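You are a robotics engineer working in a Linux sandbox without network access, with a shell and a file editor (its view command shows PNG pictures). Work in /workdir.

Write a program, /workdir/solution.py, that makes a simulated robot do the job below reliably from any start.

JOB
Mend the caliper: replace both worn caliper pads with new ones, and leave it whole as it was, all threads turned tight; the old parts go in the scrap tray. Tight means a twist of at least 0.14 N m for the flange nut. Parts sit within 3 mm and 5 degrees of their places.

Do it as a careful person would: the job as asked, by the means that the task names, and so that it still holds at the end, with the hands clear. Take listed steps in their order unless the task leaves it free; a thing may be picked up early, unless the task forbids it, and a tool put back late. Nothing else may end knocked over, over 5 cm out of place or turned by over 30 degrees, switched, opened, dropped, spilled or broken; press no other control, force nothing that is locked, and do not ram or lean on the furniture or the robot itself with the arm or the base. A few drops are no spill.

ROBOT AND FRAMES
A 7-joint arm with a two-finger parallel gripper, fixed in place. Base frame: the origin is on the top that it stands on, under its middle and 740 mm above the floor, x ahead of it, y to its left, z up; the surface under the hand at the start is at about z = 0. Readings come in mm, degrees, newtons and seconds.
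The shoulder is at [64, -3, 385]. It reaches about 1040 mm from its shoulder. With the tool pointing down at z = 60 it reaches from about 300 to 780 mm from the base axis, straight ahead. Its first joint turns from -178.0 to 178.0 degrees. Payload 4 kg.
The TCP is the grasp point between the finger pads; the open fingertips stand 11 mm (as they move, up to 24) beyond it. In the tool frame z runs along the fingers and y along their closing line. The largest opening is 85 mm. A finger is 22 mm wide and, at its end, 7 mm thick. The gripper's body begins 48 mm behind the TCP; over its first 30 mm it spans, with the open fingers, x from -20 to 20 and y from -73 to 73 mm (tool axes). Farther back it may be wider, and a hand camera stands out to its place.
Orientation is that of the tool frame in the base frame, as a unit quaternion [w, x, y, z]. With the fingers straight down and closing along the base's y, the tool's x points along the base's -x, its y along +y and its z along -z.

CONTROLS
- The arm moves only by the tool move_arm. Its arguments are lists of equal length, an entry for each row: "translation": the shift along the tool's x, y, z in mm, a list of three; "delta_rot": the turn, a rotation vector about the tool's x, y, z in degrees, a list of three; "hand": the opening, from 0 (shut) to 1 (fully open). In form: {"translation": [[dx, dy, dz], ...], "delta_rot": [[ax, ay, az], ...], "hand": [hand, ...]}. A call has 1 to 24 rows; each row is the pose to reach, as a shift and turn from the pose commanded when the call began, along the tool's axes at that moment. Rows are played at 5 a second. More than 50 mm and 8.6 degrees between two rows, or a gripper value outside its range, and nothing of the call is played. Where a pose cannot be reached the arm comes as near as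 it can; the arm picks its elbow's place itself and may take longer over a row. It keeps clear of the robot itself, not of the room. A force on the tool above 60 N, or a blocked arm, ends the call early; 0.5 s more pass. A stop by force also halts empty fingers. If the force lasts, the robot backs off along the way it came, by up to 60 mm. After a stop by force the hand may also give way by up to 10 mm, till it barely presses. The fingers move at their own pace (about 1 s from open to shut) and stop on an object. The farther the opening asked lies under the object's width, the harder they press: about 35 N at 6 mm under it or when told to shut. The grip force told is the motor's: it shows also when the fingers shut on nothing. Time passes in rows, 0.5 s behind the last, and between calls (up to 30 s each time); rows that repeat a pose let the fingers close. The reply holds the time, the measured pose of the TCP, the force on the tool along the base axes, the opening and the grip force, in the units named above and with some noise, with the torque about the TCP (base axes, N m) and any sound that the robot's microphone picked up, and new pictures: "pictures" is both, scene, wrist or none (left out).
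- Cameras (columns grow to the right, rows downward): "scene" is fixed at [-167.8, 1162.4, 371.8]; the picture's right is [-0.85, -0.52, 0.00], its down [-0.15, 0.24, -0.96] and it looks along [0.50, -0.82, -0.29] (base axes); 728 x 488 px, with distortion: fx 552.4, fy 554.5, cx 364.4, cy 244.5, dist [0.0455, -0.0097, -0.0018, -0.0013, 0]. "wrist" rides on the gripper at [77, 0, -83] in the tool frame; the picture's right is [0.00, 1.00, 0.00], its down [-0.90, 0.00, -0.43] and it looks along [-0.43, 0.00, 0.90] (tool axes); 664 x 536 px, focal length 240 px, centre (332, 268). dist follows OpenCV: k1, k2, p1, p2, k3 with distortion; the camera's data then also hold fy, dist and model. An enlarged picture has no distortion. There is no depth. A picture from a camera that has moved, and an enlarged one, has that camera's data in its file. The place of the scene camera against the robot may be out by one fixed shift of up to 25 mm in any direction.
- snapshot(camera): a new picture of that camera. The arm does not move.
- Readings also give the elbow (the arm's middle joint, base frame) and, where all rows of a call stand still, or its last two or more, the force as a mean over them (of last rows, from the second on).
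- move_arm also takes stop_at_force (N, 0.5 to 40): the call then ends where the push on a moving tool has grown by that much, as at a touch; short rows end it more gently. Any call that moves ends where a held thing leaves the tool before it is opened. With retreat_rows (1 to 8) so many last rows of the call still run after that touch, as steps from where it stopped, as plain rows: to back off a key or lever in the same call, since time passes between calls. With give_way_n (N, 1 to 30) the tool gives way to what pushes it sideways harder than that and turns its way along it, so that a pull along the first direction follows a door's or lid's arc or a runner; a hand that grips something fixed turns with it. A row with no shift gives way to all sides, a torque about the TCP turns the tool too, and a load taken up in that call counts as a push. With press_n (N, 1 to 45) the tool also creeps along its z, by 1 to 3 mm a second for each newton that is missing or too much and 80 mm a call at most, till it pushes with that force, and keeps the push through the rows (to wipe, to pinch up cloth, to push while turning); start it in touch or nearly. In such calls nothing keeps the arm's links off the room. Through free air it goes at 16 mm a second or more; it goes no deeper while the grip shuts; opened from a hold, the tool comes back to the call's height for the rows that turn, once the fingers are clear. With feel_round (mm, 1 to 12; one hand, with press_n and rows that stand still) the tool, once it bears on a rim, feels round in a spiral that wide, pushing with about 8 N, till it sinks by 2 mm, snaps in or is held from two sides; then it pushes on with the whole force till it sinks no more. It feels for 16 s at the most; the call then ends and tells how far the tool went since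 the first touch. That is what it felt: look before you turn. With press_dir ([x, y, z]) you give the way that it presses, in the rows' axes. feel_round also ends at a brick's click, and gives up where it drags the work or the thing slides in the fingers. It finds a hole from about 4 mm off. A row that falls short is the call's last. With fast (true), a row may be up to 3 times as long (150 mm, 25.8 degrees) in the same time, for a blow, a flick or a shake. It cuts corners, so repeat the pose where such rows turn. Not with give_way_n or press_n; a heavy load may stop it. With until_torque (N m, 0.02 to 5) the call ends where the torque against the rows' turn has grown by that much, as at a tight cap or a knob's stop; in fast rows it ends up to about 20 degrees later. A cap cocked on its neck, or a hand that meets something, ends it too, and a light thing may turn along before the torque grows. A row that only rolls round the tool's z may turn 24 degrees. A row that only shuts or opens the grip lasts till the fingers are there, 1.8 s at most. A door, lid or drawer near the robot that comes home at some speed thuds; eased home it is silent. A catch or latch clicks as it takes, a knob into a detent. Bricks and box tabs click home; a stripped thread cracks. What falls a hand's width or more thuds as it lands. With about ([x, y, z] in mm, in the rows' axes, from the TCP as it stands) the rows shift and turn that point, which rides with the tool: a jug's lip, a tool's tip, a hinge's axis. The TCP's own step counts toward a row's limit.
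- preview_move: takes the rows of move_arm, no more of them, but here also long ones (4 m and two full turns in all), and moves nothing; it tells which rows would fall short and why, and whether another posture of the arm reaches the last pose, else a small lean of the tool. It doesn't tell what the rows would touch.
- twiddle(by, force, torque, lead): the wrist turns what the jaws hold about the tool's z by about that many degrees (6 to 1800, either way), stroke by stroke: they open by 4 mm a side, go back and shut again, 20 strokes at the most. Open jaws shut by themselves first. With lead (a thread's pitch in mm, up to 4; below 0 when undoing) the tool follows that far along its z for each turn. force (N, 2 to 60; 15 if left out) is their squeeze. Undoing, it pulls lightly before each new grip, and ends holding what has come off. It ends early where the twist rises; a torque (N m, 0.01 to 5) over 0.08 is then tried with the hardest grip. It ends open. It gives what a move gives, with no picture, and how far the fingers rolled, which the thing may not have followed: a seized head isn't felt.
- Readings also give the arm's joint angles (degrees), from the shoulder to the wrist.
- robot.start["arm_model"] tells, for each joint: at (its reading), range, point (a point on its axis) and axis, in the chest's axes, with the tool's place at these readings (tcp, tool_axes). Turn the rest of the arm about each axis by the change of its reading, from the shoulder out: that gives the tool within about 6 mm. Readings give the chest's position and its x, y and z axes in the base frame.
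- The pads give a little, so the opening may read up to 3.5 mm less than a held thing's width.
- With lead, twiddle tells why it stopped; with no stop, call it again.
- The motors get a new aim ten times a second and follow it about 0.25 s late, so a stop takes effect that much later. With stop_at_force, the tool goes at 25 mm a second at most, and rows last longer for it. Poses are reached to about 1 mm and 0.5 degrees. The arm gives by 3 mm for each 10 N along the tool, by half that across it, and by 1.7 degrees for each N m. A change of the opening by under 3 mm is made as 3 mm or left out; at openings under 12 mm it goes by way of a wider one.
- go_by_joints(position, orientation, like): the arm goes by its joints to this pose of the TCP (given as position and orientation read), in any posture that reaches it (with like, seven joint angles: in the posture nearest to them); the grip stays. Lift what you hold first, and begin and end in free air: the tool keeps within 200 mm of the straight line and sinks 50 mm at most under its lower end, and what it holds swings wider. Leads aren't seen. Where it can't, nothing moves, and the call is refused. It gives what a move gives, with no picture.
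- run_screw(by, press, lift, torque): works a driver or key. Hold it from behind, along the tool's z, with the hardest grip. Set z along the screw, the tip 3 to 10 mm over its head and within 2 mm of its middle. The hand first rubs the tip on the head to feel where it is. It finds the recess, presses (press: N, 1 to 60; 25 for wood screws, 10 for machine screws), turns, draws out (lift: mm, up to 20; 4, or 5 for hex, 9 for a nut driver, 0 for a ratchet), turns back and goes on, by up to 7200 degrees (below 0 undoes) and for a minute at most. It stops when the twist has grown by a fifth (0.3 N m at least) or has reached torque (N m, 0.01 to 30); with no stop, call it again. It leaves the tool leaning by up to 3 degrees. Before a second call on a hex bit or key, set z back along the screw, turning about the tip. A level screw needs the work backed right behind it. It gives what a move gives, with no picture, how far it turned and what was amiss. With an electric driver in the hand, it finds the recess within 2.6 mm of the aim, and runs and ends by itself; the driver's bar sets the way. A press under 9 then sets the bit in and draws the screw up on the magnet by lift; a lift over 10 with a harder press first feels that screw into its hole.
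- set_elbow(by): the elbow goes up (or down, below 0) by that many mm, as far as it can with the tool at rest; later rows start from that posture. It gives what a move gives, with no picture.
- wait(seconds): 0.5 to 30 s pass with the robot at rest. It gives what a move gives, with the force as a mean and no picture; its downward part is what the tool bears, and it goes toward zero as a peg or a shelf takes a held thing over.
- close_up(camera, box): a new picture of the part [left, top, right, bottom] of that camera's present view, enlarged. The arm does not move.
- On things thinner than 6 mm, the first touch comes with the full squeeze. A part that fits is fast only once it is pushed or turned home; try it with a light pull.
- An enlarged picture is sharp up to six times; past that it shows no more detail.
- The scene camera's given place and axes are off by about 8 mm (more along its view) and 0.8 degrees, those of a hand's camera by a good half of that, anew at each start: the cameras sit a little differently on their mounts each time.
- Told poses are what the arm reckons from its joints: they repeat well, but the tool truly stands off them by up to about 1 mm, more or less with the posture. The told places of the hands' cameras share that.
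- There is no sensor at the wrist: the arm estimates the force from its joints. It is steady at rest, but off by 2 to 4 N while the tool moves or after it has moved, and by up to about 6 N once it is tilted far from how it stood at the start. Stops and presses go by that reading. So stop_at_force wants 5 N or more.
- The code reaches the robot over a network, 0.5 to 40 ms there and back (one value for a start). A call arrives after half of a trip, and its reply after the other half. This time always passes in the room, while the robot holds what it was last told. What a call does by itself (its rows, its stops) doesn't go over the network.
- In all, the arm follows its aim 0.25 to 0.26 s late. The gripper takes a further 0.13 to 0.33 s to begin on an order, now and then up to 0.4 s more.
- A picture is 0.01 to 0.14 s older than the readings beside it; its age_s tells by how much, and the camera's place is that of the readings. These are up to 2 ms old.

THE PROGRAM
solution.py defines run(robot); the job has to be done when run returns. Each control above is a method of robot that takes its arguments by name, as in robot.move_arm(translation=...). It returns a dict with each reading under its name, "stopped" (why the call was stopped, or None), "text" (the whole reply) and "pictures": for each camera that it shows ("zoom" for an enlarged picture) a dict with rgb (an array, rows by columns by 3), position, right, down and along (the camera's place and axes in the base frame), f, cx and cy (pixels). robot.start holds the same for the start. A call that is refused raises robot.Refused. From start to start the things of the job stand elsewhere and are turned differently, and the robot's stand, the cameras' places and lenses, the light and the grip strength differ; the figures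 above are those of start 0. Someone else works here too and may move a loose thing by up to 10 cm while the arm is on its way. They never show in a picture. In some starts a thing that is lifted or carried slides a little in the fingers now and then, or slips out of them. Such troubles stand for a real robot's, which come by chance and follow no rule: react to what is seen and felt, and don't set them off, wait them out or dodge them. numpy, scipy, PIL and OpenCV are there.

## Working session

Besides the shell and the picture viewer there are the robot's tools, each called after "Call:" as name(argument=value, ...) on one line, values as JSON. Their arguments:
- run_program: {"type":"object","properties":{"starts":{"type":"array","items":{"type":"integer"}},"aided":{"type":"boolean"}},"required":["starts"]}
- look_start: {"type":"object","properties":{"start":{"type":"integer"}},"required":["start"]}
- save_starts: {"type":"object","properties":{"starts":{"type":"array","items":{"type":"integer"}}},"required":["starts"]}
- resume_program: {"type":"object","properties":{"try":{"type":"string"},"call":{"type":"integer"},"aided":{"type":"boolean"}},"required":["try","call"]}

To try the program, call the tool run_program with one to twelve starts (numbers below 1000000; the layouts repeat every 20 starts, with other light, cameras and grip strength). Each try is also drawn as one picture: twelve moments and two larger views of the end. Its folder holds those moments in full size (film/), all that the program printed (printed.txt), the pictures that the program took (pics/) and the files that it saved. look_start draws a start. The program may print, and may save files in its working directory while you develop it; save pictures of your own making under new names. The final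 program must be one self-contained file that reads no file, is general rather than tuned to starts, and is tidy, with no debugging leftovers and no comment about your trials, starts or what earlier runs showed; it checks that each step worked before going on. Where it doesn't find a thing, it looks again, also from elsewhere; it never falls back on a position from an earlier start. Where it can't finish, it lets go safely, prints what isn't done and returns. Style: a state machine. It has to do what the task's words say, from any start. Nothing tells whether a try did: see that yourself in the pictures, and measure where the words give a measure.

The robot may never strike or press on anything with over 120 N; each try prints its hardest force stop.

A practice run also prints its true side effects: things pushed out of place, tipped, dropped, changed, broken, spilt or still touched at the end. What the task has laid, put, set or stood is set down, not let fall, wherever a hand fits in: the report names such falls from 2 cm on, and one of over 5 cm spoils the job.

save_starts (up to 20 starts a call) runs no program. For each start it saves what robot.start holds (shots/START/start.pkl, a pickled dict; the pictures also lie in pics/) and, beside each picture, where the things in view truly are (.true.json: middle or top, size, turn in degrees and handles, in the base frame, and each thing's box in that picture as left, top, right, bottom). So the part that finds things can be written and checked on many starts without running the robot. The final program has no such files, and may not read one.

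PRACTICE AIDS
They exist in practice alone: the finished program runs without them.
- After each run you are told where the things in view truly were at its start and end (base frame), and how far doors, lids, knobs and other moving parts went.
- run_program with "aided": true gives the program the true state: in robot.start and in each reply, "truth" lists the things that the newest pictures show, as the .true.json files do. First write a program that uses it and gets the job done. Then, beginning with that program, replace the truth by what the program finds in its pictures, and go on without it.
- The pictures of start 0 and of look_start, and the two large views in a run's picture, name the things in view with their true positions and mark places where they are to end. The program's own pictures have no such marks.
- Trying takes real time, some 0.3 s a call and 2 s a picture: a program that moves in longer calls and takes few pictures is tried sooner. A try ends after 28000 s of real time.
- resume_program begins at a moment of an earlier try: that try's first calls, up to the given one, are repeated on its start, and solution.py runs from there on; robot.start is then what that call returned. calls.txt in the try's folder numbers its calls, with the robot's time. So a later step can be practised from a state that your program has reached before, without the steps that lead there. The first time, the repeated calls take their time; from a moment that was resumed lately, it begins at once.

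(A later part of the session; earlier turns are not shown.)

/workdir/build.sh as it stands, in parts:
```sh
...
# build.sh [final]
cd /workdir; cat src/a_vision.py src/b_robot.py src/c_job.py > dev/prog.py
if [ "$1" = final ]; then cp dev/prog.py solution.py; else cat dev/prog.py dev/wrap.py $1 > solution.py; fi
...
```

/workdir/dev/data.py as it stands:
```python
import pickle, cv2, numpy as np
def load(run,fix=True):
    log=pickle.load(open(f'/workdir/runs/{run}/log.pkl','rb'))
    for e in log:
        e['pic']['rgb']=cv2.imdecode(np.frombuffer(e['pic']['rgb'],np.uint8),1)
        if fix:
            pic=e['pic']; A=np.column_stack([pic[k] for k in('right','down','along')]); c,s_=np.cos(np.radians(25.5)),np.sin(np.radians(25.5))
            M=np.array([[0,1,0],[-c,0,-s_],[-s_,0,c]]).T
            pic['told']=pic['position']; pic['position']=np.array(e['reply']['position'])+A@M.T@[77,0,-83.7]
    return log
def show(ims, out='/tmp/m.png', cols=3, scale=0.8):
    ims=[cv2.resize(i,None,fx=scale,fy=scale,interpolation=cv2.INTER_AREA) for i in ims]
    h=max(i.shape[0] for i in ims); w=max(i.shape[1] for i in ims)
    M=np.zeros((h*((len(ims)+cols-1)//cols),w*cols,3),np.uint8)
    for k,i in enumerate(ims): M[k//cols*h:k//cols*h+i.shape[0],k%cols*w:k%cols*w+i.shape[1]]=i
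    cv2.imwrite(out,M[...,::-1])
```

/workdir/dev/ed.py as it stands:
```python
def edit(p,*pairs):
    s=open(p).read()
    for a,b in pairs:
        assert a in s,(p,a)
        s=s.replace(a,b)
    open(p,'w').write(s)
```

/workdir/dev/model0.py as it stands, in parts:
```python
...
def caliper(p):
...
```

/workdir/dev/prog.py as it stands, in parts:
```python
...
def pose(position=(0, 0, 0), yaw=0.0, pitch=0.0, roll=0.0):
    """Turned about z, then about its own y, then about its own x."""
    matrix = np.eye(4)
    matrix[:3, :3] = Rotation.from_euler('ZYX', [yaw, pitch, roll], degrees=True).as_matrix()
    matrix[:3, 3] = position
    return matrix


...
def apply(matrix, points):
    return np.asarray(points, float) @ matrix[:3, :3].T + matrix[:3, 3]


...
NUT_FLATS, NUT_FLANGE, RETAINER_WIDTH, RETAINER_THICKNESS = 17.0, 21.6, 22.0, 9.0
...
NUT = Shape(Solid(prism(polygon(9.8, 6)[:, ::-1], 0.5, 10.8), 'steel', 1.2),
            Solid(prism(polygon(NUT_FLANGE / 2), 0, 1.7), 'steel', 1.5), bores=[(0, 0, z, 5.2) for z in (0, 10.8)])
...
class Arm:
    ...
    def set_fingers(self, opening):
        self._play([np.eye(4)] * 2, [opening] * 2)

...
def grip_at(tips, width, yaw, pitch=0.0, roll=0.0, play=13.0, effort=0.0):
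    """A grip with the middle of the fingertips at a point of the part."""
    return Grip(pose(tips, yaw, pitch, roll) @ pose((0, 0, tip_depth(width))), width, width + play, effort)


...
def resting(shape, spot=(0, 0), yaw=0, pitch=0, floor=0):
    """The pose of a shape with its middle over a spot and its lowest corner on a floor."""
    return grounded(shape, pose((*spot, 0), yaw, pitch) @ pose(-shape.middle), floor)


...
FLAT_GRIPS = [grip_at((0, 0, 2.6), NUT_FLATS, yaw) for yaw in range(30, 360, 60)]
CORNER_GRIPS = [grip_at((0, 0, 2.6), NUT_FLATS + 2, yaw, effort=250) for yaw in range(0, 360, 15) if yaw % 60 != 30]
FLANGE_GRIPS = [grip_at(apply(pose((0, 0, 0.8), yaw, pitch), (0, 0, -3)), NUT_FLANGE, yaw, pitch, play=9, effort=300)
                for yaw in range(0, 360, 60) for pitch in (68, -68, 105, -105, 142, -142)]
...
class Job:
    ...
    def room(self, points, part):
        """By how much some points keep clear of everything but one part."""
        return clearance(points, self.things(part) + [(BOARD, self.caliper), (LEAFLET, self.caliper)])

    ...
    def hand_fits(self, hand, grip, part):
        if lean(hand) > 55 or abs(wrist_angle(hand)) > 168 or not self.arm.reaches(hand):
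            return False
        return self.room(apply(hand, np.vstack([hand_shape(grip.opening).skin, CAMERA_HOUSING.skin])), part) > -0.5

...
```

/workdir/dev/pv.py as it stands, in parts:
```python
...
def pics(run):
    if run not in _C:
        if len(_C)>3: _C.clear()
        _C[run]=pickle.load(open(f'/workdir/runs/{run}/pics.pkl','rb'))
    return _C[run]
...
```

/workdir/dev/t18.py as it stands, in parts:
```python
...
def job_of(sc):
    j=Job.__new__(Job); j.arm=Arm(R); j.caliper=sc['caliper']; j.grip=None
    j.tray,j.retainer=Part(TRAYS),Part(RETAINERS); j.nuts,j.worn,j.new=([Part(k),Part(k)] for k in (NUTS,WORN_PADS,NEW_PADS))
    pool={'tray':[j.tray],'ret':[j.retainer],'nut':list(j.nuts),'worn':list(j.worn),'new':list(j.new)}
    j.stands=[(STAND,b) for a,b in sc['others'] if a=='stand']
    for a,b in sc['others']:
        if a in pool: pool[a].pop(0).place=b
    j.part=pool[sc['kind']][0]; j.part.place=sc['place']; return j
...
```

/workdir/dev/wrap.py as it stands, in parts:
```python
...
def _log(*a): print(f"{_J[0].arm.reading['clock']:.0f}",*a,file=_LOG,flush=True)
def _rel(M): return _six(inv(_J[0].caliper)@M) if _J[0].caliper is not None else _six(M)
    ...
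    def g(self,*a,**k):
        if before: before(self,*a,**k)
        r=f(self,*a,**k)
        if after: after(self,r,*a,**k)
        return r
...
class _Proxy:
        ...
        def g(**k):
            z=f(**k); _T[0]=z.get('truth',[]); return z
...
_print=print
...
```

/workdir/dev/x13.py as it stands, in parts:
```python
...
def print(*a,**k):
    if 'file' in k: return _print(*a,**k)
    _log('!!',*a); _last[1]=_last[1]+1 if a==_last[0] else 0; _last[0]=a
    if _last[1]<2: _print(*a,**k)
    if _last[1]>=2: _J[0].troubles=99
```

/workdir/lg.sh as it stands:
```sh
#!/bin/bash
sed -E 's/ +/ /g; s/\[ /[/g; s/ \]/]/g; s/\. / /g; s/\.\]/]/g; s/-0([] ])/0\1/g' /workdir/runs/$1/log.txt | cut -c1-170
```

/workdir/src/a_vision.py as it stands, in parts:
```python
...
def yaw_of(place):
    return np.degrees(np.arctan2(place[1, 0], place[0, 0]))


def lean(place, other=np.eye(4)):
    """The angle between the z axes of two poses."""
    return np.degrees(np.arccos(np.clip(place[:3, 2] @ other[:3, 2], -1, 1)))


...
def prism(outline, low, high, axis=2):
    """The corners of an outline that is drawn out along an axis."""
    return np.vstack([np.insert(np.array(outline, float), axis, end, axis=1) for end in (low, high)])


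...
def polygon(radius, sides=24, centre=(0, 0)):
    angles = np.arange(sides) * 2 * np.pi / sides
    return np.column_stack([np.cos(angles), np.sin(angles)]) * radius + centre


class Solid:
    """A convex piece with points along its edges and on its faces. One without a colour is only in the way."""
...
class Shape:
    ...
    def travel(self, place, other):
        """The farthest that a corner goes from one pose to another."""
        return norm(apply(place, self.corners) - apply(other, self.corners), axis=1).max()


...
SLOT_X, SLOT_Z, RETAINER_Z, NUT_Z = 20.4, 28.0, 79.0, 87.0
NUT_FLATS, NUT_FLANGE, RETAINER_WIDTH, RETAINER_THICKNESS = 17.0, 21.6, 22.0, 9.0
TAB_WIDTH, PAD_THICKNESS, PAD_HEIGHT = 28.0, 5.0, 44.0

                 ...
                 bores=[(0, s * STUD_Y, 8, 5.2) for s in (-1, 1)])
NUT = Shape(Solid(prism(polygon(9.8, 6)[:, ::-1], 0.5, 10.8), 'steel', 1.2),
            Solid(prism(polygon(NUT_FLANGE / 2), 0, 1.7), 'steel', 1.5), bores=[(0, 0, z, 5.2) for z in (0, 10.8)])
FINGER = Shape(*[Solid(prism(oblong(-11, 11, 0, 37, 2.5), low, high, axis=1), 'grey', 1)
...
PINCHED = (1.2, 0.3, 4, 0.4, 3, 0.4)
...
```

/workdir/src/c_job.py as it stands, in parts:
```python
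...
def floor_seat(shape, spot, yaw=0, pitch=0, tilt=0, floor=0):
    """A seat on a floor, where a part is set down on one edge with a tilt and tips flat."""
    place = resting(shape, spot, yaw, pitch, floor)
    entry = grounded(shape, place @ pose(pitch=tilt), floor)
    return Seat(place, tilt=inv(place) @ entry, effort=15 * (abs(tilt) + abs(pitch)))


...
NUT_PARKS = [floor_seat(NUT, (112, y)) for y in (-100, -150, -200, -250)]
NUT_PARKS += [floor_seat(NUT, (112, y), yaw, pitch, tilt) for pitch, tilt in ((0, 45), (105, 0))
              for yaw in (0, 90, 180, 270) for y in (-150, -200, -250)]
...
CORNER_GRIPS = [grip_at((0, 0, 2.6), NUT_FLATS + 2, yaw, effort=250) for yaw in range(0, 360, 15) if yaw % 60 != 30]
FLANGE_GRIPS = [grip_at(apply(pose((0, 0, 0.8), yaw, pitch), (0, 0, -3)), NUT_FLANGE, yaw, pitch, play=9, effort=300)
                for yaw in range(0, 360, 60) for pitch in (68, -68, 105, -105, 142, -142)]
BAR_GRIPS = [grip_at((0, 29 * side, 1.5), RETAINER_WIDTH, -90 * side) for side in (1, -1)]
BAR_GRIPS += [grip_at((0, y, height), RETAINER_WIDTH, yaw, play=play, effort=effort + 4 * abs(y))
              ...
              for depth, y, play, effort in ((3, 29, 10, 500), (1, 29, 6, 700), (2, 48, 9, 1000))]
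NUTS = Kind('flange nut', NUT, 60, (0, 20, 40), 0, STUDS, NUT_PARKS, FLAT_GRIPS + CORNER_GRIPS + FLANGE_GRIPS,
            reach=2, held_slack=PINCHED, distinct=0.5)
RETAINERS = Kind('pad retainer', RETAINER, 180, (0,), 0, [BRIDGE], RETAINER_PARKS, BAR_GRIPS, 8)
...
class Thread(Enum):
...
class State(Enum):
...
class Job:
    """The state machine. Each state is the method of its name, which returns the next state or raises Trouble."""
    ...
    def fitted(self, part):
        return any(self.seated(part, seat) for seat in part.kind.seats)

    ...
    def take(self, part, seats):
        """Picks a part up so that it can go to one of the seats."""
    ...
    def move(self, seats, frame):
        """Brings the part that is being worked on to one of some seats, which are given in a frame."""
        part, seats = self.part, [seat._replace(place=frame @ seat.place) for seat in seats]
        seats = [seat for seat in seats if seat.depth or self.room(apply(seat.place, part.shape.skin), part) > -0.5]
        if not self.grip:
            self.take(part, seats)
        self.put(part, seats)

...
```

Call:
run_program(starts=[110,111,112,113,114,115], aided=true)

```text
start 110: the program ran to its end; ended at 547 s after 264 calls; force stops 0; side effects: none; picture: runs/064_start110/film.png
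truly, at the start (base frame, mm): pad retainer middle [225.0, 530.0, 92.0], turned -90.0 degrees; new caliper pad middle [185.0, 300.0, 45.0], turned -90.0 degrees; new caliper pad middle [260.0, 300.0, 45.0], turned -90.0 degrees; flange nut middle [225.0, 600.0, 104.0], turned -90.0 degrees; flange nut middle [225.0, 460.0, 104.0], turned -90.0 degrees; worn caliper pad middle [206.0, 530.0, 73.0], turned -90.0 degrees; worn caliper pad middle [244.0, 530.0, 73.0], turned 90.0 degrees; scrap top [225.0, 780.0, 16.0], turned -90.0 degrees; caliper leaflet middle [521.0, 531.0, 133.0], turned -92.0 degrees; blue shorts middle [245.0, 26.0, 33.0], its own corners (two of the hem, then the upper outer ends) [[237.0, -26.0, 1.0], [354.0, -21.0, 1.0], [368.0, 87.0, 3.0], [219.0, 114.0, 3.0]], the middle of its top edge [324.0, 43.0, 1.0], 18% lying open
truly, at the end (base frame, mm): pad retainer middle [225.0, 530.0, 92.0], turned -90.0 degrees; new caliper pad middle [185.0, 300.0, 45.0], turned -90.0 degrees; new caliper pad middle [260.0, 300.0, 45.0], turned -90.0 degrees; flange nut middle [225.0, 600.0, 104.0], turned -90.0 degrees; flange nut middle [225.0, 460.0, 113.0], turned -60.0 degrees; worn caliper pad middle [206.0, 530.0, 73.0], turned -90.0 degrees; worn caliper pad middle [244.0, 530.0, 73.0], turned 90.0 degrees; scrap top [225.0, 780.0, 16.0], turned -90.0 degrees; brake caliper middle [225.0, 530.0, 63.0], turned -90.0 degrees; caliper board middle [255.0, 530.0, 13.0], turned -90.0 degrees; caliper leaflet middle [527.0, 530.0, 133.0], turned -91.0 degrees; scrap tray middle [225.0, 780.0, 27.0], turned -90.0 degrees
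CHOOSE: INJECTED at 9 -73 129
CHOOSE: INJECTED at 112 -110 111
CHOOSE: INJECTED at 55 -90 122
REACHED
clock 546.5

start 111: the program ran to its end; ended at 406 s after 190 calls; force stops 0; side effects: none; picture: runs/064_start111/film.png
truly, at the start (base frame, mm): pad retainer middle [275.0, 480.0, 92.0], turned -90.0 degrees; new caliper pad middle [235.0, 250.0, 45.0], turned -90.0 degrees; new caliper pad middle [310.0, 250.0, 45.0], turned -90.0 degrees; flange nut middle [275.0, 550.0, 104.0], turned -90.0 degrees; flange nut middle [275.0, 410.0, 104.0], turned -90.0 degrees; worn caliper pad middle [256.0, 480.0, 73.0], turned -90.0 degrees; worn caliper pad middle [294.0, 480.0, 73.0], turned 90.0 degrees; scrap top [275.0, 730.0, 16.0], turned -90.0 degrees; brake caliper middle [275.0, 480.0, 63.0], turned -90.0 degrees; caliper board middle [305.0, 480.0, 13.0], turned -90.0 degrees
truly, at the end (base frame, mm): pad retainer middle [274.0, 480.0, 92.0], turned -90.0 degrees; new caliper pad middle [235.0, 250.0, 45.0], turned -90.0 degrees; new caliper pad middle [310.0, 250.0, 45.0], turned -90.0 degrees; flange nut middle [275.0, 550.0, 104.0], turned -90.0 degrees; flange nut middle [275.0, 410.0, 113.0], turned 179.0 degrees; worn caliper pad middle [256.0, 480.0, 73.0], turned -90.0 degrees; worn caliper pad middle [294.0, 480.0, 73.0], turned 90.0 degrees; scrap top [275.0, 730.0, 16.0], turned -90.0 degrees; brake caliper middle [275.0, 480.0, 63.0], turned -90.0 degrees; caliper board middle [305.0, 480.0, 13.0], turned -90.0 degrees; caliper leaflet middle [577.0, 487.0, 133.0], turned -89.0 degrees; scrap tray middle [275.0, 730.0, 27.0], turned -90.0 degrees
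CHOOSE: INJECTED at 99 -105 123
CHOOSE: INJECTED at 20 -77 128
CHOOSE: the flange nut is stuck
REACHED
clock 405.5

start 112: the program ran to its end; ended at 538 s after 233 calls; force stops 0; side effects: none; picture: runs/064_start112/film.png
truly, at the start (base frame, mm): pad retainer middle [225.0, 530.0, 92.0], turned -90.0 degrees; new caliper pad middle [185.0, 300.0, 45.0], turned -90.0 degrees; new caliper pad middle [260.0, 300.0, 45.0], turned -90.0 degrees; flange nut middle [225.0, 600.0, 104.0], turned -90.0 degrees; flange nut middle [225.0, 460.0, 104.0], turned -90.0 degrees; worn caliper pad middle [206.0, 530.0, 73.0], turned -90.0 degrees; worn caliper pad middle [244.0, 530.0, 73.0], turned 90.0 degrees; scrap top [225.0, 780.0, 16.0], turned -90.0 degrees
truly, at the end (base frame, mm): pad retainer middle [225.0, 530.0, 92.0], turned -90.0 degrees; new caliper pad middle [185.0, 300.0, 45.0], turned -90.0 degrees; new caliper pad middle [260.0, 300.0, 45.0], turned -90.0 degrees; flange nut middle [225.0, 600.0, 104.0], turned -90.0 degrees; flange nut middle [280.0, 443.0, 28.0], turned -158.0 degrees; worn caliper pad middle [206.0, 530.0, 73.0], turned -90.0 degrees; worn caliper pad middle [244.0, 530.0, 73.0], turned 90.0 degrees; scrap top [225.0, 780.0, 16.0], turned -90.0 degrees; brake caliper middle [225.0, 530.0, 63.0], turned -90.0 degrees; caliper board middle [255.0, 530.0, 13.0], turned -90.0 degrees; caliper leaflet middle [517.0, 546.0, 133.0], turned -89.0 degrees; scrap tray middle [225.0, 780.0, 27.0], turned -90.0 degrees
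CHOOSE: INJECTED at 112 -110 52
CHOOSE: INJECTED at 38 -84 129
CHOOSE: INJECTED at 53 -89 113
PARK: there is no way to take the flange nut where it is to go
PARK: there is no way to take the flange nut where it is to go
Not done: park (flange nut), undo nut (flange nut), park (pad retainer), scrap (worn pad), scrap (worn pad), install (new pad), install (new pad), install (pad retainer), install (flange nut), install (flange nut)
clock 538.4

start 113: the program ran to its end; ended at 562 s after 255 calls; force stops 0; side effects: none; picture: runs/064_start113/film.png
truly, at the start (base frame, mm): pad retainer middle [225.0, 430.0, 92.0], turned -90.0 degrees; new caliper pad middle [185.0, 200.0, 45.0], turned -90.0 degrees; new caliper pad middle [260.0, 200.0, 45.0], turned -90.0 degrees; flange nut middle [225.0, 500.0, 104.0], turned -90.0 degrees; flange nut middle [225.0, 360.0, 104.0], turned -90.0 degrees; worn caliper pad middle [206.0, 430.0, 73.0], turned -90.0 degrees; worn caliper pad middle [244.0, 430.0, 73.0], turned 90.0 degrees; scrap top [225.0, 680.0, 16.0], turned -90.0 degrees; brake caliper middle [225.0, 430.0, 63.0], turned -90.0 degrees; caliper board middle [255.0, 430.0, 13.0], turned -90.0 degrees; scrap tray middle [225.0, 680.0, 27.0], turned -90.0 degrees
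truly, at the end (base frame, mm): pad retainer middle [225.0, 430.0, 92.0], turned -90.0 degrees; new caliper pad middle [185.0, 200.0, 45.0], turned -90.0 degrees; new caliper pad middle [260.0, 200.0, 45.0], turned -90.0 degrees; flange nut middle [225.0, 500.0, 104.0], turned -90.0 degrees; flange nut middle [225.0, 360.0, 113.0], turned -120.0 degrees; worn caliper pad middle [206.0, 430.0, 73.0], turned -90.0 degrees; worn caliper pad middle [244.0, 430.0, 73.0], turned 90.0 degrees; scrap top [225.0, 680.0, 16.0], turned -90.0 degrees; brake caliper middle [225.0, 430.0, 63.0], turned -90.0 degrees; caliper board middle [255.0, 430.0, 13.0], turned -90.0 degrees; caliper leaflet middle [520.0, 430.0, 133.0], turned -89.0 degrees; scrap tray middle [225.0, 680.0, 27.0], turned -90.0 degrees
CHOOSE: INJECTED at 74 -96 124
CHOOSE: INJECTED at 19 -77 116
PARK: the held thing left the tool; the commanded pose is now the measured one
CHOOSE: INJECTED at 30 -81 126
REACHED
clock 561.8

start 114: the program ran to its end; ended at 543 s after 269 calls; force stops 0; side effects: none; picture: runs/064_start114/film.png
truly, at the start (base frame, mm): pad retainer middle [275.0, 480.0, 92.0], turned -90.0 degrees; new caliper pad middle [236.0, 250.0, 45.0], turned -90.0 degrees; new caliper pad middle [311.0, 250.0, 45.0], turned -90.0 degrees; flange nut middle [275.0, 550.0, 104.0], turned -90.0 degrees; flange nut middle [275.0, 410.0, 104.0], turned -90.0 degrees; worn caliper pad middle [256.0, 480.0, 73.0], turned -90.0 degrees; worn caliper pad middle [294.0, 480.0, 73.0], turned 90.0 degrees; scrap top [275.0, 730.0, 16.0], turned -90.0 degrees; caliper leaflet middle [572.0, 454.0, 133.0], turned -92.0 degrees; brake caliper middle [275.0, 480.0, 63.0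], turned -90.0 degrees
truly, at the end (base frame, mm): pad retainer middle [275.0, 480.0, 92.0], turned -90.0 degrees; new caliper pad middle [236.0, 250.0, 45.0], turned -90.0 degrees; new caliper pad middle [311.0, 250.0, 45.0], turned -90.0 degrees; flange nut middle [275.0, 550.0, 104.0], turned -90.0 degrees; flange nut middle [275.0, 410.0, 113.0], turned -60.0 degrees; worn caliper pad middle [256.0, 480.0, 73.0], turned -90.0 degrees; worn caliper pad middle [294.0, 480.0, 73.0], turned 90.0 degrees; scrap top [275.0, 730.0, 16.0], turned -90.0 degrees; brake caliper middle [275.0, 480.0, 63.0], turned -90.0 degrees; caliper board middle [305.0, 480.0, 13.0], turned -90.0 degrees; caliper leaflet middle [573.0, 454.0, 133.0], turned -92.0 degrees; scrap tray middle [275.0, 730.0, 27.0], turned -90.0 degrees
CHOOSE: INJECTED at 63 -92 124
CHOOSE: INJECTED at 63 -92 125
CHOOSE: INJECTED at 87 -101 116
REACHED
clock 542.5

start 115: the program ran to its end; ended at 344 s after 132 calls; force stops 0; side effects: none; picture: runs/064_start115/film.png
truly, at the start (base frame, mm): pad retainer middle [275.0, 480.0, 92.0], turned -90.0 degrees; new caliper pad middle [235.0, 250.0, 45.0], turned -90.0 degrees; new caliper pad middle [310.0, 250.0, 45.0], turned -90.0 degrees; flange nut middle [275.0, 550.0, 104.0], turned -90.0 degrees; flange nut middle [275.0, 410.0, 104.0], turned -90.0 degrees; worn caliper pad middle [256.0, 480.0, 73.0], turned -90.0 degrees; worn caliper pad middle [294.0, 480.0, 73.0], turned 90.0 degrees; scrap top [275.0, 730.0, 16.0], turned -90.0 degrees; brake caliper middle [275.0, 480.0, 63.0], turned -90.0 degrees; caliper board middle [305.0, 480.0, 13.0], turned -90.0 degrees
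truly, at the end (base frame, mm): pad retainer middle [275.0, 480.0, 92.0], turned -90.0 degrees; new caliper pad middle [235.0, 250.0, 45.0], turned -90.0 degrees; new caliper pad middle [310.0, 250.0, 45.0], turned -90.0 degrees; flange nut middle [275.0, 550.0, 104.0], turned -90.0 degrees; flange nut middle [323.0, 393.0, 28.0], turned 58.0 degrees; worn caliper pad middle [256.0, 480.0, 73.0], turned -90.0 degrees; worn caliper pad middle [293.0, 480.0, 73.0], turned 90.0 degrees; scrap top [275.0, 730.0, 16.0], turned -90.0 degrees; brake caliper middle [275.0, 480.0, 63.0], turned -90.0 degrees; caliper board middle [305.0, 480.0, 13.0], turned -90.0 degrees; caliper leaflet middle [577.0, 454.0, 133.0], turned -91.0 degrees; scrap tray middle [275.0, 730.0, 27.0], turned -90.0 degrees
CHOOSE: INJECTED at 50 -88 129
PARK: there is no way to take the flange nut where it is to go
PARK: there is no way to take the flange nut where it is to go
Not done: park (flange nut), undo nut (flange nut), park (pad retainer), scrap (worn pad), scrap (worn pad), install (new pad), install (new pad), install (pad retainer), install (flange nut), install (flange nut)
clock 344.1
```

```bash
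cd /workdir; for s in 110 111 112 113 114 115; do echo "--- $s"; ./lg.sh 064_start$s | grep -E 'STUDY|!!|plan|== (PARK|INSTALL|SET)' | cut -c1-140; done; python3 dev/pv.py 064_start112:$(./lg.sh 064_start112 | grep -B1 STUDY | grep fit | tail -1 | awk '{print $5","$5+1","$5+2}') 064_start115:$(./lg.sh 064_start115 | grep -B1 STUDY | grep fit | tail -1 | awk '{print $5}')
```

```text
--- 110
179 plan [0 0 2.6 -150 0 0] 30.0 seat [112 -100] 0
190 plan [0 0 2.6 150 0 0] 30.0 seat [112 -100] 0
205 !! CHOOSE: INJECTED at 9 -73 129
236 STUDY True [108.8 -149.7 0 7.2 0 0] LEVEL err [0.3 -0.3 -0.8] tilt 0
236 == INSTALL
236 plan [0 0 2.6 -150 0 0] 30.0 seat [0 -70] 0
259 plan [0 0 2.6 -150 0 0] 30.0 seat [0 -70] 0
268 plan HELD [0 0 2.6 -150 0 0] 30.0 seat [0 -70] 0
280 plan [0 0 2.6 -150 0 0] 30.0 seat [112 -100] 0
281 plan [0 0 2.6 -150 0 0] 30.0 seat [112 -100] 0
297 !! CHOOSE: INJECTED at 112 -110 111
331 STUDY True [110.9 -108.3 0 163.8 0 0] LEVEL err [0.4 0.2 -0.8] tilt 0
331 == INSTALL
331 plan [0 0 2.6 90 0 0] 30.0 seat [0 -70] 0
353 plan [0 0 2.6 90 0 0] 30.0 seat [0 -70] 0
361 plan HELD [0 0 2.6 90 0 0] 30.0 seat [0 -70] 0
372 plan [0 0 2.6 90 0 0] 30.0 seat [112 -100] 0
374 plan [0 0 2.6 90 0 0] 30.0 seat [112 -100] 0
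390 !! CHOOSE: INJECTED at 55 -90 122
422 STUDY True [87.2 -88.1 10.8 63.6 0 -180] LEVEL err [0.7 0.4 -0.8] tilt 180
422 == INSTALL
422 == PARK
422 plan [0.9 -1.6 3.2 -60 38 180] 30.6 seat [106.8 -150] 0
453 plan [-0.9 -1.6 3.2 -120 38 -180] 30.6 seat [106.8 -150] 0
461 plan HELD [-0.9 -1.6 3.2 -120 38 -180] 30.6 seat [106.8 -150] 0
478 == INSTALL
478 == PARK
478 plan [-1.4 -2.4 -0.3 -120 -68 0] 30.6 seat [112 -150] 45
493 plan [-1.4 -2.4 -0.3 -120 -68 0] 30.6 seat [112 -150] 45
501 plan HELD [-1.4 -2.4 -0.3 -120 -68 0] 30.6 seat [112 -150] 45
513 == INSTALL
513 plan [0 0 2.6 30 0 0] 30.0 seat [0 -70] 0
526 plan [0 0 2.6 30 0 0] 30.0 seat [0 -70] 0
534 plan HELD [0 0 2.6 30 0 0] 30.0 seat [0 -70] 0
--- 111
180 plan [0 0 2.6 -90 0 0] 30.0 seat [112 -100] 0
191 plan [0 0 2.6 -90 0 0] 30.0 seat [112 -100] 0
206 !! CHOOSE: INJECTED at 99 -105 123
238 STUDY True [100.1 -105.6 0 179.4 0 0] LEVEL err [-0.1 -0.2 -0.8] tilt 0
238 == INSTALL
238 plan [0 0 2.6 30 0 0] 30.0 seat [0 -70] 0
262 plan [0 0 2.6 30 0 0] 30.0 seat [0 -70] 0
270 plan HELD [0 0 2.6 30 0 0] 30.0 seat [0 -70] 0
283 plan [0 0 2.6 30 0 0] 30.0 seat [112 -100] 0
284 plan [0 0 2.6 30 0 0] 30.0 seat [112 -100] 0
302 !! CHOOSE: INJECTED at 20 -77 128
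335 STUDY True [19.5 -76.9 80.5 -87.2 9.9 -38.4] other err [0.6 -0.1 -0.5] tilt 40
335 == INSTALL
335 plan [0 0 2.6 -90 0 0] 30.0 seat [0 -70] 0
359 plan [0 0 2.6 -30 0 0] 30.0 seat [0 -70] 0
372 plan HELD [0 0 2.6 -30 0 0] 30.0 seat [0 -70] 0
386 plan [0 0 2.6 -90 0 0] 30.0 seat [112 -100] 0
388 plan [0 0 2.6 -150 0 0] 30.0 seat [112 -100] 0
402 !! CHOOSE: the flange nut is stuck
--- 112
188 plan [0 0 2.6 -90 0 0] 30.0 seat [112 -100] 0
200 plan [0 0 2.6 -90 0 0] 30.0 seat [112 -100] 0
215 !! CHOOSE: INJECTED at 112 -110 52
247 STUDY True [112 -110.7 0 -9.3 0 0] LEVEL err [0.1 -0.5 -0.5] tilt 0
247 == INSTALL
247 plan [0 0 2.6 -90 0 0] 30.0 seat [0 -70] 0
268 plan [0 0 2.6 -150 0 0] 30.0 seat [0 -70] 0
277 plan HELD [0 0 2.6 -150 0 0] 30.0 seat [0 -70] 0
288 plan [0 0 2.6 -150 0 0] 30.0 seat [112 -100] 0
289 plan [0 0 2.6 -150 0 0] 30.0 seat [112 -100] 0
305 !! CHOOSE: INJECTED at 38 -84 129
338 STUDY True [86.9 -134.7 0 102.1 0 0] LEVEL err [0 -0.4 -0.5] tilt 0
338 == INSTALL
338 plan [0 0 2.6 150 0 0] 30.0 seat [0 -70] 0
361 plan [0 0 2.6 90 0 0] 30.0 seat [0 -70] 0
369 plan HELD [0 0 2.6 90 0 0] 30.0 seat [0 -70] 0
380 plan [0 0 2.6 30 0 0] 30.0 seat [112 -100] 0
381 plan [0 0 2.6 30 0 0] 30.0 seat [112 -100] 0
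398 !! CHOOSE: INJECTED at 53 -89 113
429 STUDY True [55.2 -87.5 10.3 -158.9 1.2 1.1] other err [0.2 -1.2 -0.2] tilt 0
429 == INSTALL
429 == PARK
429 !! PARK: there is no way to take the flange nut where it is to go
478 STUDY True [55.2 -87.5 11.1 -98.5 -0.6 1] other err [0.3 -1.2 0.6] tilt 0
478 == INSTALL
478 == PARK
478 !! PARK: there is no way to take the flange nut where it is to go
524 STUDY True [55.1 -87.5 11.2 -98.8 -0.9 0.9] other err [0.2 -1.1 0.7] tilt 0
524 == INSTALL
524 == PARK
524 !! PARK: there is no way to take the flange nut where it is to go
538 !! Not done: park (flange nut), undo nut (flange nut), park (pad retainer), scrap (worn pad), scrap (worn pad), install (new pad), insta
--- 113
177 plan [0 0 2.6 -150 0 0] 30.0 seat [112 -100] 0
188 plan [0 0 2.6 150 0 0] 30.0 seat [112 -100] 0
202 !! CHOOSE: INJECTED at 74 -96 124
234 STUDY True [74.2 -95.4 0 131.8 0 0] LEVEL err [0.2 -1 -0.7] tilt 0
234 == INSTALL
234 plan [0 0 2.6 30 0 0] 30.0 seat [0 -70] 0
260 plan [0 0 2.6 30 0 0] 30.0 seat [0 -70] 0
268 plan HELD [0 0 2.6 30 0 0] 30.0 seat [0 -70] 0
287 plan [0 0 2.6 30 0 0] 30.0 seat [112 -100] 0
288 plan [0 0 2.6 30 0 0] 30.0 seat [112 -100] 0
305 !! CHOOSE: INJECTED at 19 -77 116
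339 STUDY True [88.1 -52.5 10.8 -157 0 180] LEVEL err [0.1 -0.1 -0.7] tilt 180
339 == INSTALL
339 == PARK
339 plan [0.9 1.6 3.2 -120 -38 -180] 30.6 seat [106.8 -150] 0
358 plan [0.9 1.6 3.2 60 38 180] 30.6 seat [106.8 -150] 0
374 plan HELD [0.9 1.6 3.2 60 38 180] 30.6 seat [106.8 -150] 0
380 !! PARK: the held thing left the tool; the commanded pose is now the measured one
404 STUDY True [53.7 -140.5 0 -1.3 0 0] LEVEL err [-0.4 -1.1 -0.7] tilt 0
404 == INSTALL
404 plan [0 0 2.6 -150 0 0] 30.0 seat [0 -70] 0
429 plan [0 0 2.6 -150 0 0] 30.0 seat [0 -70] 0
438 plan HELD [0 0 2.6 -150 0 0] 30.0 seat [0 -70] 0
450 plan [0 0 2.6 -150 0 0] 30.0 seat [112 -100] 0
453 plan [0 0 2.6 -150 0 0] 30.0 seat [112 -100] 0
470 !! CHOOSE: INJECTED at 30 -81 126
503 STUDY True [25.6 -156.1 0 7.9 0 0] LEVEL err [-0.4 -0.7 -0.7] tilt 0
503 == INSTALL
503 plan [0 0 2.6 90 0 0] 30.0 seat [0 -70] 0
532 plan [0 0 2.6 90 0 0] 30.0 seat [0 -70] 0
540 plan HELD [0 0 2.6 90 0 0] 30.0 seat [0 -70] 0
--- 114
177 plan [0 0 2.6 -150 0 0] 30.0 seat [112 -100] 0
188 plan [0 0 2.6 150 0 0] 30.0 seat [112 -100] 0
204 !! CHOOSE: INJECTED at 63 -92 124
236 STUDY True [110.9 -100.3 0 13.8 0 0] LEVEL err [-0.3 0.1 -0.8] tilt 0
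236 == INSTALL
236 plan [0 0 2.6 -150 0 0] 30.0 seat [0 -70] 0
259 plan [0 0 2.6 -150 0 0] 30.0 seat [0 -70] 0
268 plan HELD [0 0 2.6 -150 0 0] 30.0 seat [0 -70] 0
280 plan [0 0 2.6 -150 0 0] 30.0 seat [112 -100] 0
281 plan [0 0 2.6 -150 0 0] 30.0 seat [112 -100] 0
298 !! CHOOSE: INJECTED at 63 -92 125
330 STUDY True [79.3 -92.1 10.8 -93 0 180] LEVEL err [0.1 0.4 -0.8] tilt 180
330 == INSTALL
330 == PARK
330 plan [-0.9 1.6 3.2 -60 -38 180] 30.6 seat [106.8 -150] 0
348 plan [1.8 0 3.2 0 38 180] 30.6 seat [106.8 -150] 0
361 plan HELD [1.8 0 3.2 0 38 180] 30.6 seat [106.8 -150] 0
380 == INSTALL
380 == PARK
380 plan [2.8 0 -0.3 0 -68 0] 30.6 seat [112 -150] 45
395 plan [2.8 0 -0.3 0 -68 0] 30.6 seat [112 -150] 45
403 plan HELD [2.8 0 -0.3 0 -68 0] 30.6 seat [112 -150] 45
415 == INSTALL
415 plan [0 0 2.6 -150 0 0] 30.0 seat [0 -70] 0
426 plan [0 0 2.6 150 0 0] 30.0 seat [0 -70] 0
436 plan HELD [0 0 2.6 150 0 0] 30.0 seat [0 -70] 0
448 plan [0 0 2.6 150 0 0] 30.0 seat [112 -100] 0
450 plan [0 0 2.6 90 0 0] 30.0 seat [112 -100] 0
467 !! CHOOSE: INJECTED at 87 -101 116
501 STUDY True [89.1 -97.5 0 -147.6 0 0] LEVEL err [-0.1 -0.1 -0.8] tilt 0
501 == INSTALL
501 plan [0 0 2.6 30 0 0] 30.0 seat [0 -70] 0
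523 plan [0 0 2.6 30 0 0] 30.0 seat [0 -70] 0
531 plan HELD [0 0 2.6 30 0 0] 30.0 seat [0 -70] 0
--- 115
180 plan [0 0 2.6 -90 0 0] 30.0 seat [112 -100] 0
190 plan [0 0 2.6 -90 0 0] 30.0 seat [112 -100] 0
205 !! CHOOSE: INJECTED at 50 -88 129
236 STUDY True [48.6 -87.4 10.8 117.7 2.1 -0.3] other err [-0.5 -0.8 0.2] tilt 0
236 == INSTALL
236 == PARK
236 !! PARK: there is no way to take the flange nut where it is to go
283 STUDY True [48.5 -87.3 10.6 -121.6 -0.5 1.9] other err [-0.6 -0.7 0] tilt 0
283 == INSTALL
283 == PARK
283 !! PARK: there is no way to take the flange nut where it is to go
330 STUDY True [48.6 -87.3 10.5 116.7 1.9 -0.7] other err [-0.5 -0.7 -0.1] tilt 0
330 == INSTALL
330 == PARK
330 !! PARK: there is no way to take the flange nut where it is to go
344 !! Not done: park (flange nut), undo nut (flange nut), park (pad retainer), scrap (worn pad), scrap (worn pad), install (new pad), insta
```

View /tmp/m.png

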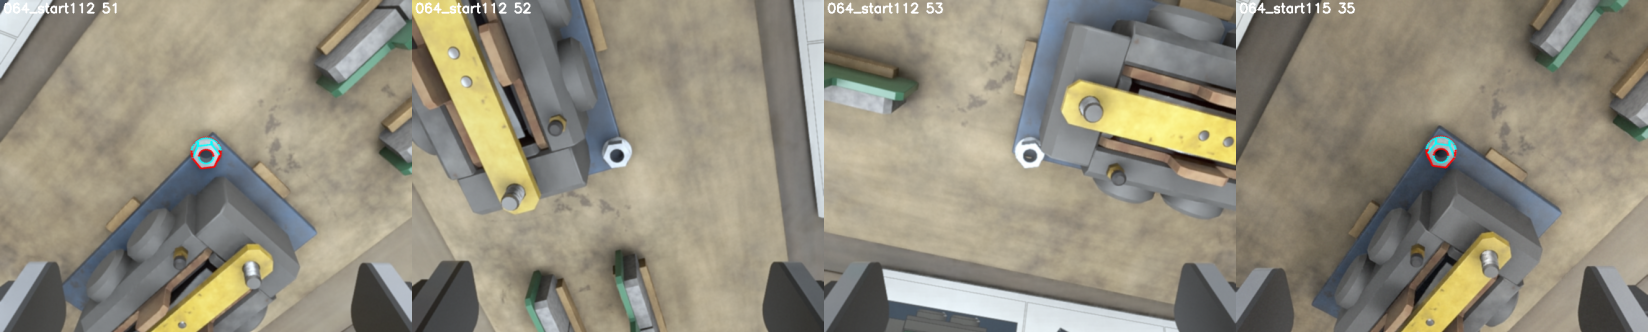

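```bash
cd /workdir/dev; cat t18.py; cat t19.py
```

```text
"""planner on the saved scenes"""
import sys,time
from pv import *
scenes=pickle.load(open('scenes.pkl','rb'))
class R: start=pickle.load(open('/workdir/shots/0/start.pkl','rb'))
def job_of(sc):
    j=Job.__new__(Job); j.arm=Arm(R); j.caliper=sc['caliper']; j.grip=None
    j.tray,j.retainer=Part(TRAYS),Part(RETAINERS); j.nuts,j.worn,j.new=([Part(k),Part(k)] for k in (NUTS,WORN_PADS,NEW_PADS))
    pool={'tray':[j.tray],'ret':[j.retainer],'nut':list(j.nuts),'worn':list(j.worn),'new':list(j.new)}
    j.stands=[(STAND,b) for a,b in sc['others'] if a=='stand']
    for a,b in sc['others']:
        if a in pool: pool[a].pop(0).place=b
    j.part=pool[sc['kind']][0]; j.part.place=sc['place']; return j
def attempt(j,seats,frame):
    part=j.part; seats=[s._replace(place=frame@s.place) for s in seats]
    seats=[s for s in seats if s.depth or j.room(apply(s.place,part.shape.skin),part)>-.5]
    t=time.time()
    try: g,s=j.plan(part,seats)
    except NoWay:
        best=max(((j.room(apply(part.place@g.place,hand_shape(g.opening).skin),part),i) for i,g in enumerate(part.kind.grips) if lean(part.place@g.place)<55),default=None)
        return f'NOWAY best room {best and (round(best[0],1),best[1])} {time.time()-t:.0f}s'
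    return f'grip {six(g.place@pose((0,0,-tip_depth(g.width))))} w{g.width} o{g.opening} lean {lean(part.place@g.place):.0f}>{lean(s.entry@g.place):.0f} tilt {lean(s.tilt):.0f} {time.time()-t:.0f}s'
if __name__=='__main__':
  for key,sc in scenes.items():
    if len(sys.argv)>1 and not key[0].startswith(sys.argv[1]): continue
    j=job_of(sc); k=sc['kind']; print(key,k,six(inv(j.caliper)@sc['place']))
    if k=='worn':
        toward=np.degrees(np.arctan2(*(j.caliper[:3,3]-j.tray.middle)[1::-1]))
        print('    tray',attempt(j,TRAY_SEATS,pose(j.tray.place[:3,3],toward+wrap(yaw_of(j.tray.place)-toward,90))))
    if k=='new': print('    seat',attempt(j,j.free_seats(j.part),j.caliper))
    print('    park',attempt(j,j.part.kind.parks,j.caliper))
"""planner on nuts lying in various ways"""
from t18 import *
sc=scenes[('054_start140',35)]
for spot in ((112,-150),(-85,-30),(75,60),(-30,-150)):
  for name,pitch in (('up',0),('down',180),('side',105),('side2',-105)):
    for yaw in (0,70,210):
        j=job_of(sc); j.retainer.place=j.caliper@BRIDGE.place
        j.part=j.nuts[0]; j.part.place=j.caliper@resting(NUT,spot,yaw,pitch)
        j.nuts[1].place=j.caliper@NUT_PARKS[3].place
        a=attempt(j,j.free_seats(j.part),j.caliper)
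        print(spot,name,yaw,'SEAT',a)
        if 'NOWAY' in a: print('        PARK',attempt(j,j.part.kind.parks,j.caliper))
```

```bash
cd /workdir/dev; cat > t30.py <<'E'
"""coverage of nut grips round the caliper"""
from t18 import *
e=pics('064_start112')[51]; f=e['fits'][-1]
sc=dict(kind='nut',place=f[1],others=f[3],caliper=e['caliper'])
base=FLAT_GRIPS+CORNER_GRIPS+FLANGE_GRIPS
def leaning(pitches,play=13,yaws=range(30,360,60)):
    return [grip_at((0,0,1.5+9*np.sin(np.radians(abs(p)))),NUT_FLATS+2*(y%60!=30),y,p,play=play) for y in yaws for p in pitches]
SETS={'base':base,'l35':leaning((35,-35)),'l35p7':leaning((35,-35),7),'l35c':leaning((35,-35),13,range(0,360,60)),'flatp7':leaning((0,),7),
 'fl35':[grip_at(apply(pose((0,0,0.8),yaw,p),(0,0,-3)),NUT_FLANGE,yaw,p,play=9) for yaw in range(30,360,60) for p in (142,-142)]}
rng=np.random.default_rng(0); j=job_of(sc); part=j.part
for name,pitch in (('up',0),('down',180),('side',105)):
    res=[]
    while len(res)<70:
        spot=rng.uniform((-90,-130),(90,130)); p=None
        for floor in (0,9.4):
            q=j.caliper@resting(NUT,spot,rng.uniform(0,360),pitch,floor)
            if j.room(apply(q,NUT.skin),part)>-.3 and (floor==0 or (np.abs(spot)<(58,98)).all()): p=q; break
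        if p is None: continue
        part.place=p
        res.append((spot,[any(j.hand_fits(p@g.place,g,part) for g in G) for G in SETS.values()]))
    A=np.array([r[1] for r in res])
    print(name,{k:int((A[:,0]|A[:,i]).sum()) for i,k in enumerate(SETS)},'all',A.any(1).sum(),'of',len(A))
    print('   left',[r[0].round().tolist() for r in res if not any(r[1])],flush=True)
E
time python3 t30.py
```

```text
up {'base': 47, 'l35': 56, 'l35p7': 56, 'l35c': 57, 'flatp7': 47, 'fl35': 47} all 58 of 70
   left [[9.0, 24.0], [-13.0, -3.0], [2.0, -40.0], [11.0, 20.0], [-55.0, 20.0], [-3.0, -20.0], [-4.0, -19.0], [16.0, -97.0], [58.0, 22.0], [-9.0, -27.0], [4.0, -19.0], [58.0, -28.0]]
down {'base': 37, 'l35': 37, 'l35p7': 37, 'l35c': 37, 'flatp7': 37, 'fl35': 47} all 47 of 70
   left [[-57.0, 123.0], [-12.0, 3.0], [-39.0, 111.0], [-32.0, 111.0], [-57.0, -21.0], [-7.0, 117.0], [-14.0, 127.0], [-55.0, -53.0], [-55.0, 49.0], [-57.0, -8.0], [73.0, 66.0], [70.0, 99.0], [48.0, -67.0], [-38.0, 121.0], [12.0, -38.0], [-3.0, 28.0], [55.0, 88.0], [-41.0, -111.0], [-1.0, -17.0], [4.0, 18.0], [34.0, 125.0], [7.0, 29.0], [72.0, 79.0]]
side {'base': 32, 'l35': 32, 'l35p7': 32, 'l35c': 32, 'flatp7': 32, 'fl35': 32} all 32 of 70
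   left [[74.0, -90.0], [-46.0, 94.0], [-84.0, -1.0], [-27.0, 119.0], [-74.0, -51.0], [-55.0, -60.0], [-14.0, 41.0], [-27.0, -119.0], [-56.0, 51.0], [-71.0, 24.0], [77.0, -45.0], [-65.0, -109.0], [32.0, -126.0], [-9.0, 6.0], [54.0, -62.0], [67.0, 97.0], [-84.0, 63.0], [73.0, -22.0], [73.0, 103.0], [81.0, -82.0], [-30.0, 112.0], [-49.0, 94.0], [86.0, 20.0], [-80.0, 129.0], [-74.0, -87.0], [25.0, 116.0], [-75.0, 95.0], [-5.0, 14.0], [9.0, 31.0], [-20.0, -118.0], [76.0, 49.0], [-76.0, 47.0], [-46.0, 72.0], [73.0, -28.0], [-46.0, -71.0], [85.0, -45.0], [69.0, -51.0], [73.0, 20.0]]
real	0m17.678s
user	0m17.797s
sys	0m0.068s
```

```bash
cd /workdir/dev; python3 - <<'E'
s=open('t30.py').read()
a=s.index('SETS='); b=s.index('rng=')
s=s[:a]+'''SETS={'base':base,'l35':leaning((35,-35)),'l45':leaning((45,-45)),
 'fl30':[grip_at(apply(pose((0,0,0.8),yaw,p),(0,0,-3)),NUT_FLANGE,yaw,p,play=9) for yaw in range(30,360,60) for p in (142,-142)],
 'end':[grip_at((0,0,5.4),10.8,yaw,roll=r,play=10) for yaw in range(0,360,30) for r in (90,-90)],
 'end15':[grip_at((0,0,5.4),10.8,yaw,roll=r,play=10) for yaw in range(0,360,15) for r in (90,-90)],
 'fl15':[grip_at(apply(pose((0,0,0.8),yaw,p),(0,0,-3)),NUT_FLANGE,yaw,p,play=9) for yaw in range(0,360,15) for p in (68,-68,142,-142)],
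 'flhi':[grip_at(apply(pose((0,0,0.8),yaw,p),(0,0,-1)),NUT_FLANGE,yaw,p,play=9) for yaw in range(0,360,60) for p in (60,-60,150,-150)]}
'''+s[b:]
s=s.replace("if p is None: continue","if p is None or (np.abs(spot)<(40,80)).all(): continue").replace("len(res)<70","len(res)<100")
open('t30.py','w').write(s)
E
time python3 t30.py
```

```text
up {'base': 70, 'l35': 88, 'l45': 89, 'fl30': 70, 'end': 70, 'end15': 70, 'fl15': 70, 'flhi': 70} all 90 of 100
   left [[-55.0, 20.0], [-54.0, 80.0], [53.0, -71.0], [16.0, -97.0], [58.0, 22.0], [58.0, -28.0], [-32.0, 111.0], [70.0, 3.0], [-55.0, 49.0], [-57.0, -8.0]]
down {'base': 67, 'l35': 67, 'l45': 67, 'fl30': 77, 'end': 67, 'end15': 67, 'fl15': 82, 'flhi': 78} all 83 of 100
   left [[34.0, 125.0], [-27.0, 119.0], [-55.0, -60.0], [62.0, 120.0], [-56.0, 51.0], [55.0, -44.0], [54.0, -62.0], [56.0, -42.0], [-45.0, 128.0], [65.0, 116.0], [-30.0, 112.0], [25.0, 116.0], [-41.0, 129.0], [-2.0, 117.0], [-58.0, -43.0], [-22.0, 111.0], [16.0, 116.0]]
side {'base': 44, 'l35': 44, 'l45': 44, 'fl30': 44, 'end': 85, 'end15': 86, 'fl15': 46, 'flhi': 51} all 88 of 100
   left [[-4.0, -123.0], [23.0, 116.0], [55.0, 63.0], [46.0, -66.0], [-80.0, 38.0], [55.0, -55.0], [-17.0, 117.0], [78.0, 37.0], [17.0, 123.0], [76.0, 6.0], [20.0, 118.0], [-45.0, 111.0]]
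real	0m41.318s
user	0m39.834s
sys	0m1.668s
```

```bash
cd /workdir; python3 - <<'E'
import sys; sys.path.insert(0,'dev')
from ed import edit
edit('src/c_job.py',
("""FLANGE_GRIPS = [grip_at(apply(pose((0, 0, 0.8), yaw, pitch), (0, 0, -3)), NUT_FLANGE, yaw, pitch, play=9, effort=300)
                for yaw in range(0, 360, 60) for pitch in (68, -68, 105, -105, 142, -142)]
""","""LEANING_GRIPS = [grip_at((0, 0, 6.7), NUT_FLATS, yaw, pitch, effort=600)
                 for yaw in range(30, 360, 60) for pitch in (35, -35)]
FLANGE_GRIPS = [grip_at(apply(pose((0, 0, 0.8), yaw, pitch), (0, 0, -3)), NUT_FLANGE, yaw, pitch, play=9,
                        effort=700 if yaw % 60 else 300)
                for yaw in range(0, 360, 15) for pitch in (68, -68, 105, -105, 142, -142)]
END_GRIPS = [grip_at((0, 0, NUT_HEIGHT / 2), NUT_HEIGHT, yaw, roll=roll, play=10, effort=800)
             for yaw in range(0, 360, 30) for roll in (90, -90)]
NUT_GRIPS = FLAT_GRIPS + CORNER_GRIPS + LEANING_GRIPS + FLANGE_GRIPS + END_GRIPS
"""),
("""STUDS, NUT_PARKS, FLAT_GRIPS + CORNER_GRIPS + FLANGE_GRIPS,
            reach=2, held_slack=PINCHED, distinct=0.5)""","""STUDS, NUT_PARKS, NUT_GRIPS, 2, PINCHED, 0.5)"""),
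("for pitch, tilt in ((0, 45), (105, 0))","for pitch, tilt in ((0, 45), (105, 0), (180, 0))"))
edit('src/a_vision.py',
("NUT_FLATS, NUT_FLANGE, RETAINER_WIDTH, RETAINER_THICKNESS = 17.0, 21.6, 22.0, 9.0\n","NUT_FLATS, NUT_FLANGE, NUT_HEIGHT = 17.0, 21.6, 10.8\nRETAINER_WIDTH, RETAINER_THICKNESS = 22.0, 9.0\n"),
("""[:, ::-1], 0.5, 10.8), 'steel', 1.2),
            Solid(prism(polygon(NUT_FLANGE / 2), 0, 1.7), 'steel', 1.5), bores=[(0, 0, z, 5.2) for z in (0, 10.8)])""",
"""[:, ::-1], 0.5, NUT_HEIGHT), 'steel', 1.2),
            Solid(prism(polygon(NUT_FLANGE / 2), 0, 1.7), 'steel', 1.5),
            bores=[(0, 0, z, 5.2) for z in (0, NUT_HEIGHT)])"""))
E
cat > dev/x14.py <<'E'
def _script(self):
    nut=self.part=self.nuts[0]; allg=list(NUT_GRIPS); rng=np.random.default_rng(int(abs(self.caliper[0,3])*1e4))
    def only(G): NUT_GRIPS[:]=G
    def home():
        only(allg)
        for _ in range(8):
            if self.fitted(nut) and not self.grip: return
            yield State.INSTALL
        _print('TOO MANY'); yield State.DONE
    def attempt(name,seats):
        try: self.move(seats,self.caliper); _print(name,'ok',_rel(nut.place),round(lean(nut.place))); return True
        except Trouble as t: _print(name,'TROUBLE',t); _log('!!',t); return False
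    while nut.thread is not Thread.FREE: yield State.UNDO_NUT
    self.take(nut,[s._replace(place=self.caliper@s.place) for s in NUT_PARKS[:1]])
    self.travel(pose(apply(self.caliper,(51,-88,135)),yaw_of(self.arm.hand)))
    with suppress(Trouble): self.arm.set_fingers(self.arm.gap+6)
    with suppress(Trouble): self.arm.set_fingers(0)
    yield State.RECOVER
    _print('A at',_rel(nut.place))
    yield from home()
    if not attempt('park',NUT_PARKS[2:3]): yield State.RECOVER
    only(LEANING_GRIPS)
    if not attempt('to side',[floor_seat(NUT,(112,-200),y,105,-22) for y in range(0,360,45)]): yield State.RECOVER
    only(END_GRIPS[2::4]+END_GRIPS[3::4])
    if not attempt('end grip',NUT_PARKS): yield State.RECOVER
    only(allg)
    if not attempt('to down',[s for s in NUT_PARKS if lean(s.place)>170]): yield State.RECOVER
    only([g for g in FLANGE_GRIPS if g.effort>500])
    if not attempt('odd flange',NUT_PARKS): yield State.RECOVER
    yield from home()
    _print('REACHED'); yield State.DONE
_g=[None]
def _choose2(self):
    if _g[0] is None: _g[0]=_script(self)
    return next(_g[0],State.DONE)
Job.choose=_choose2
MOST_TROUBLES=8
E
./build.sh dev/x14.py
```

```text
1525 dev/prog.py
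```

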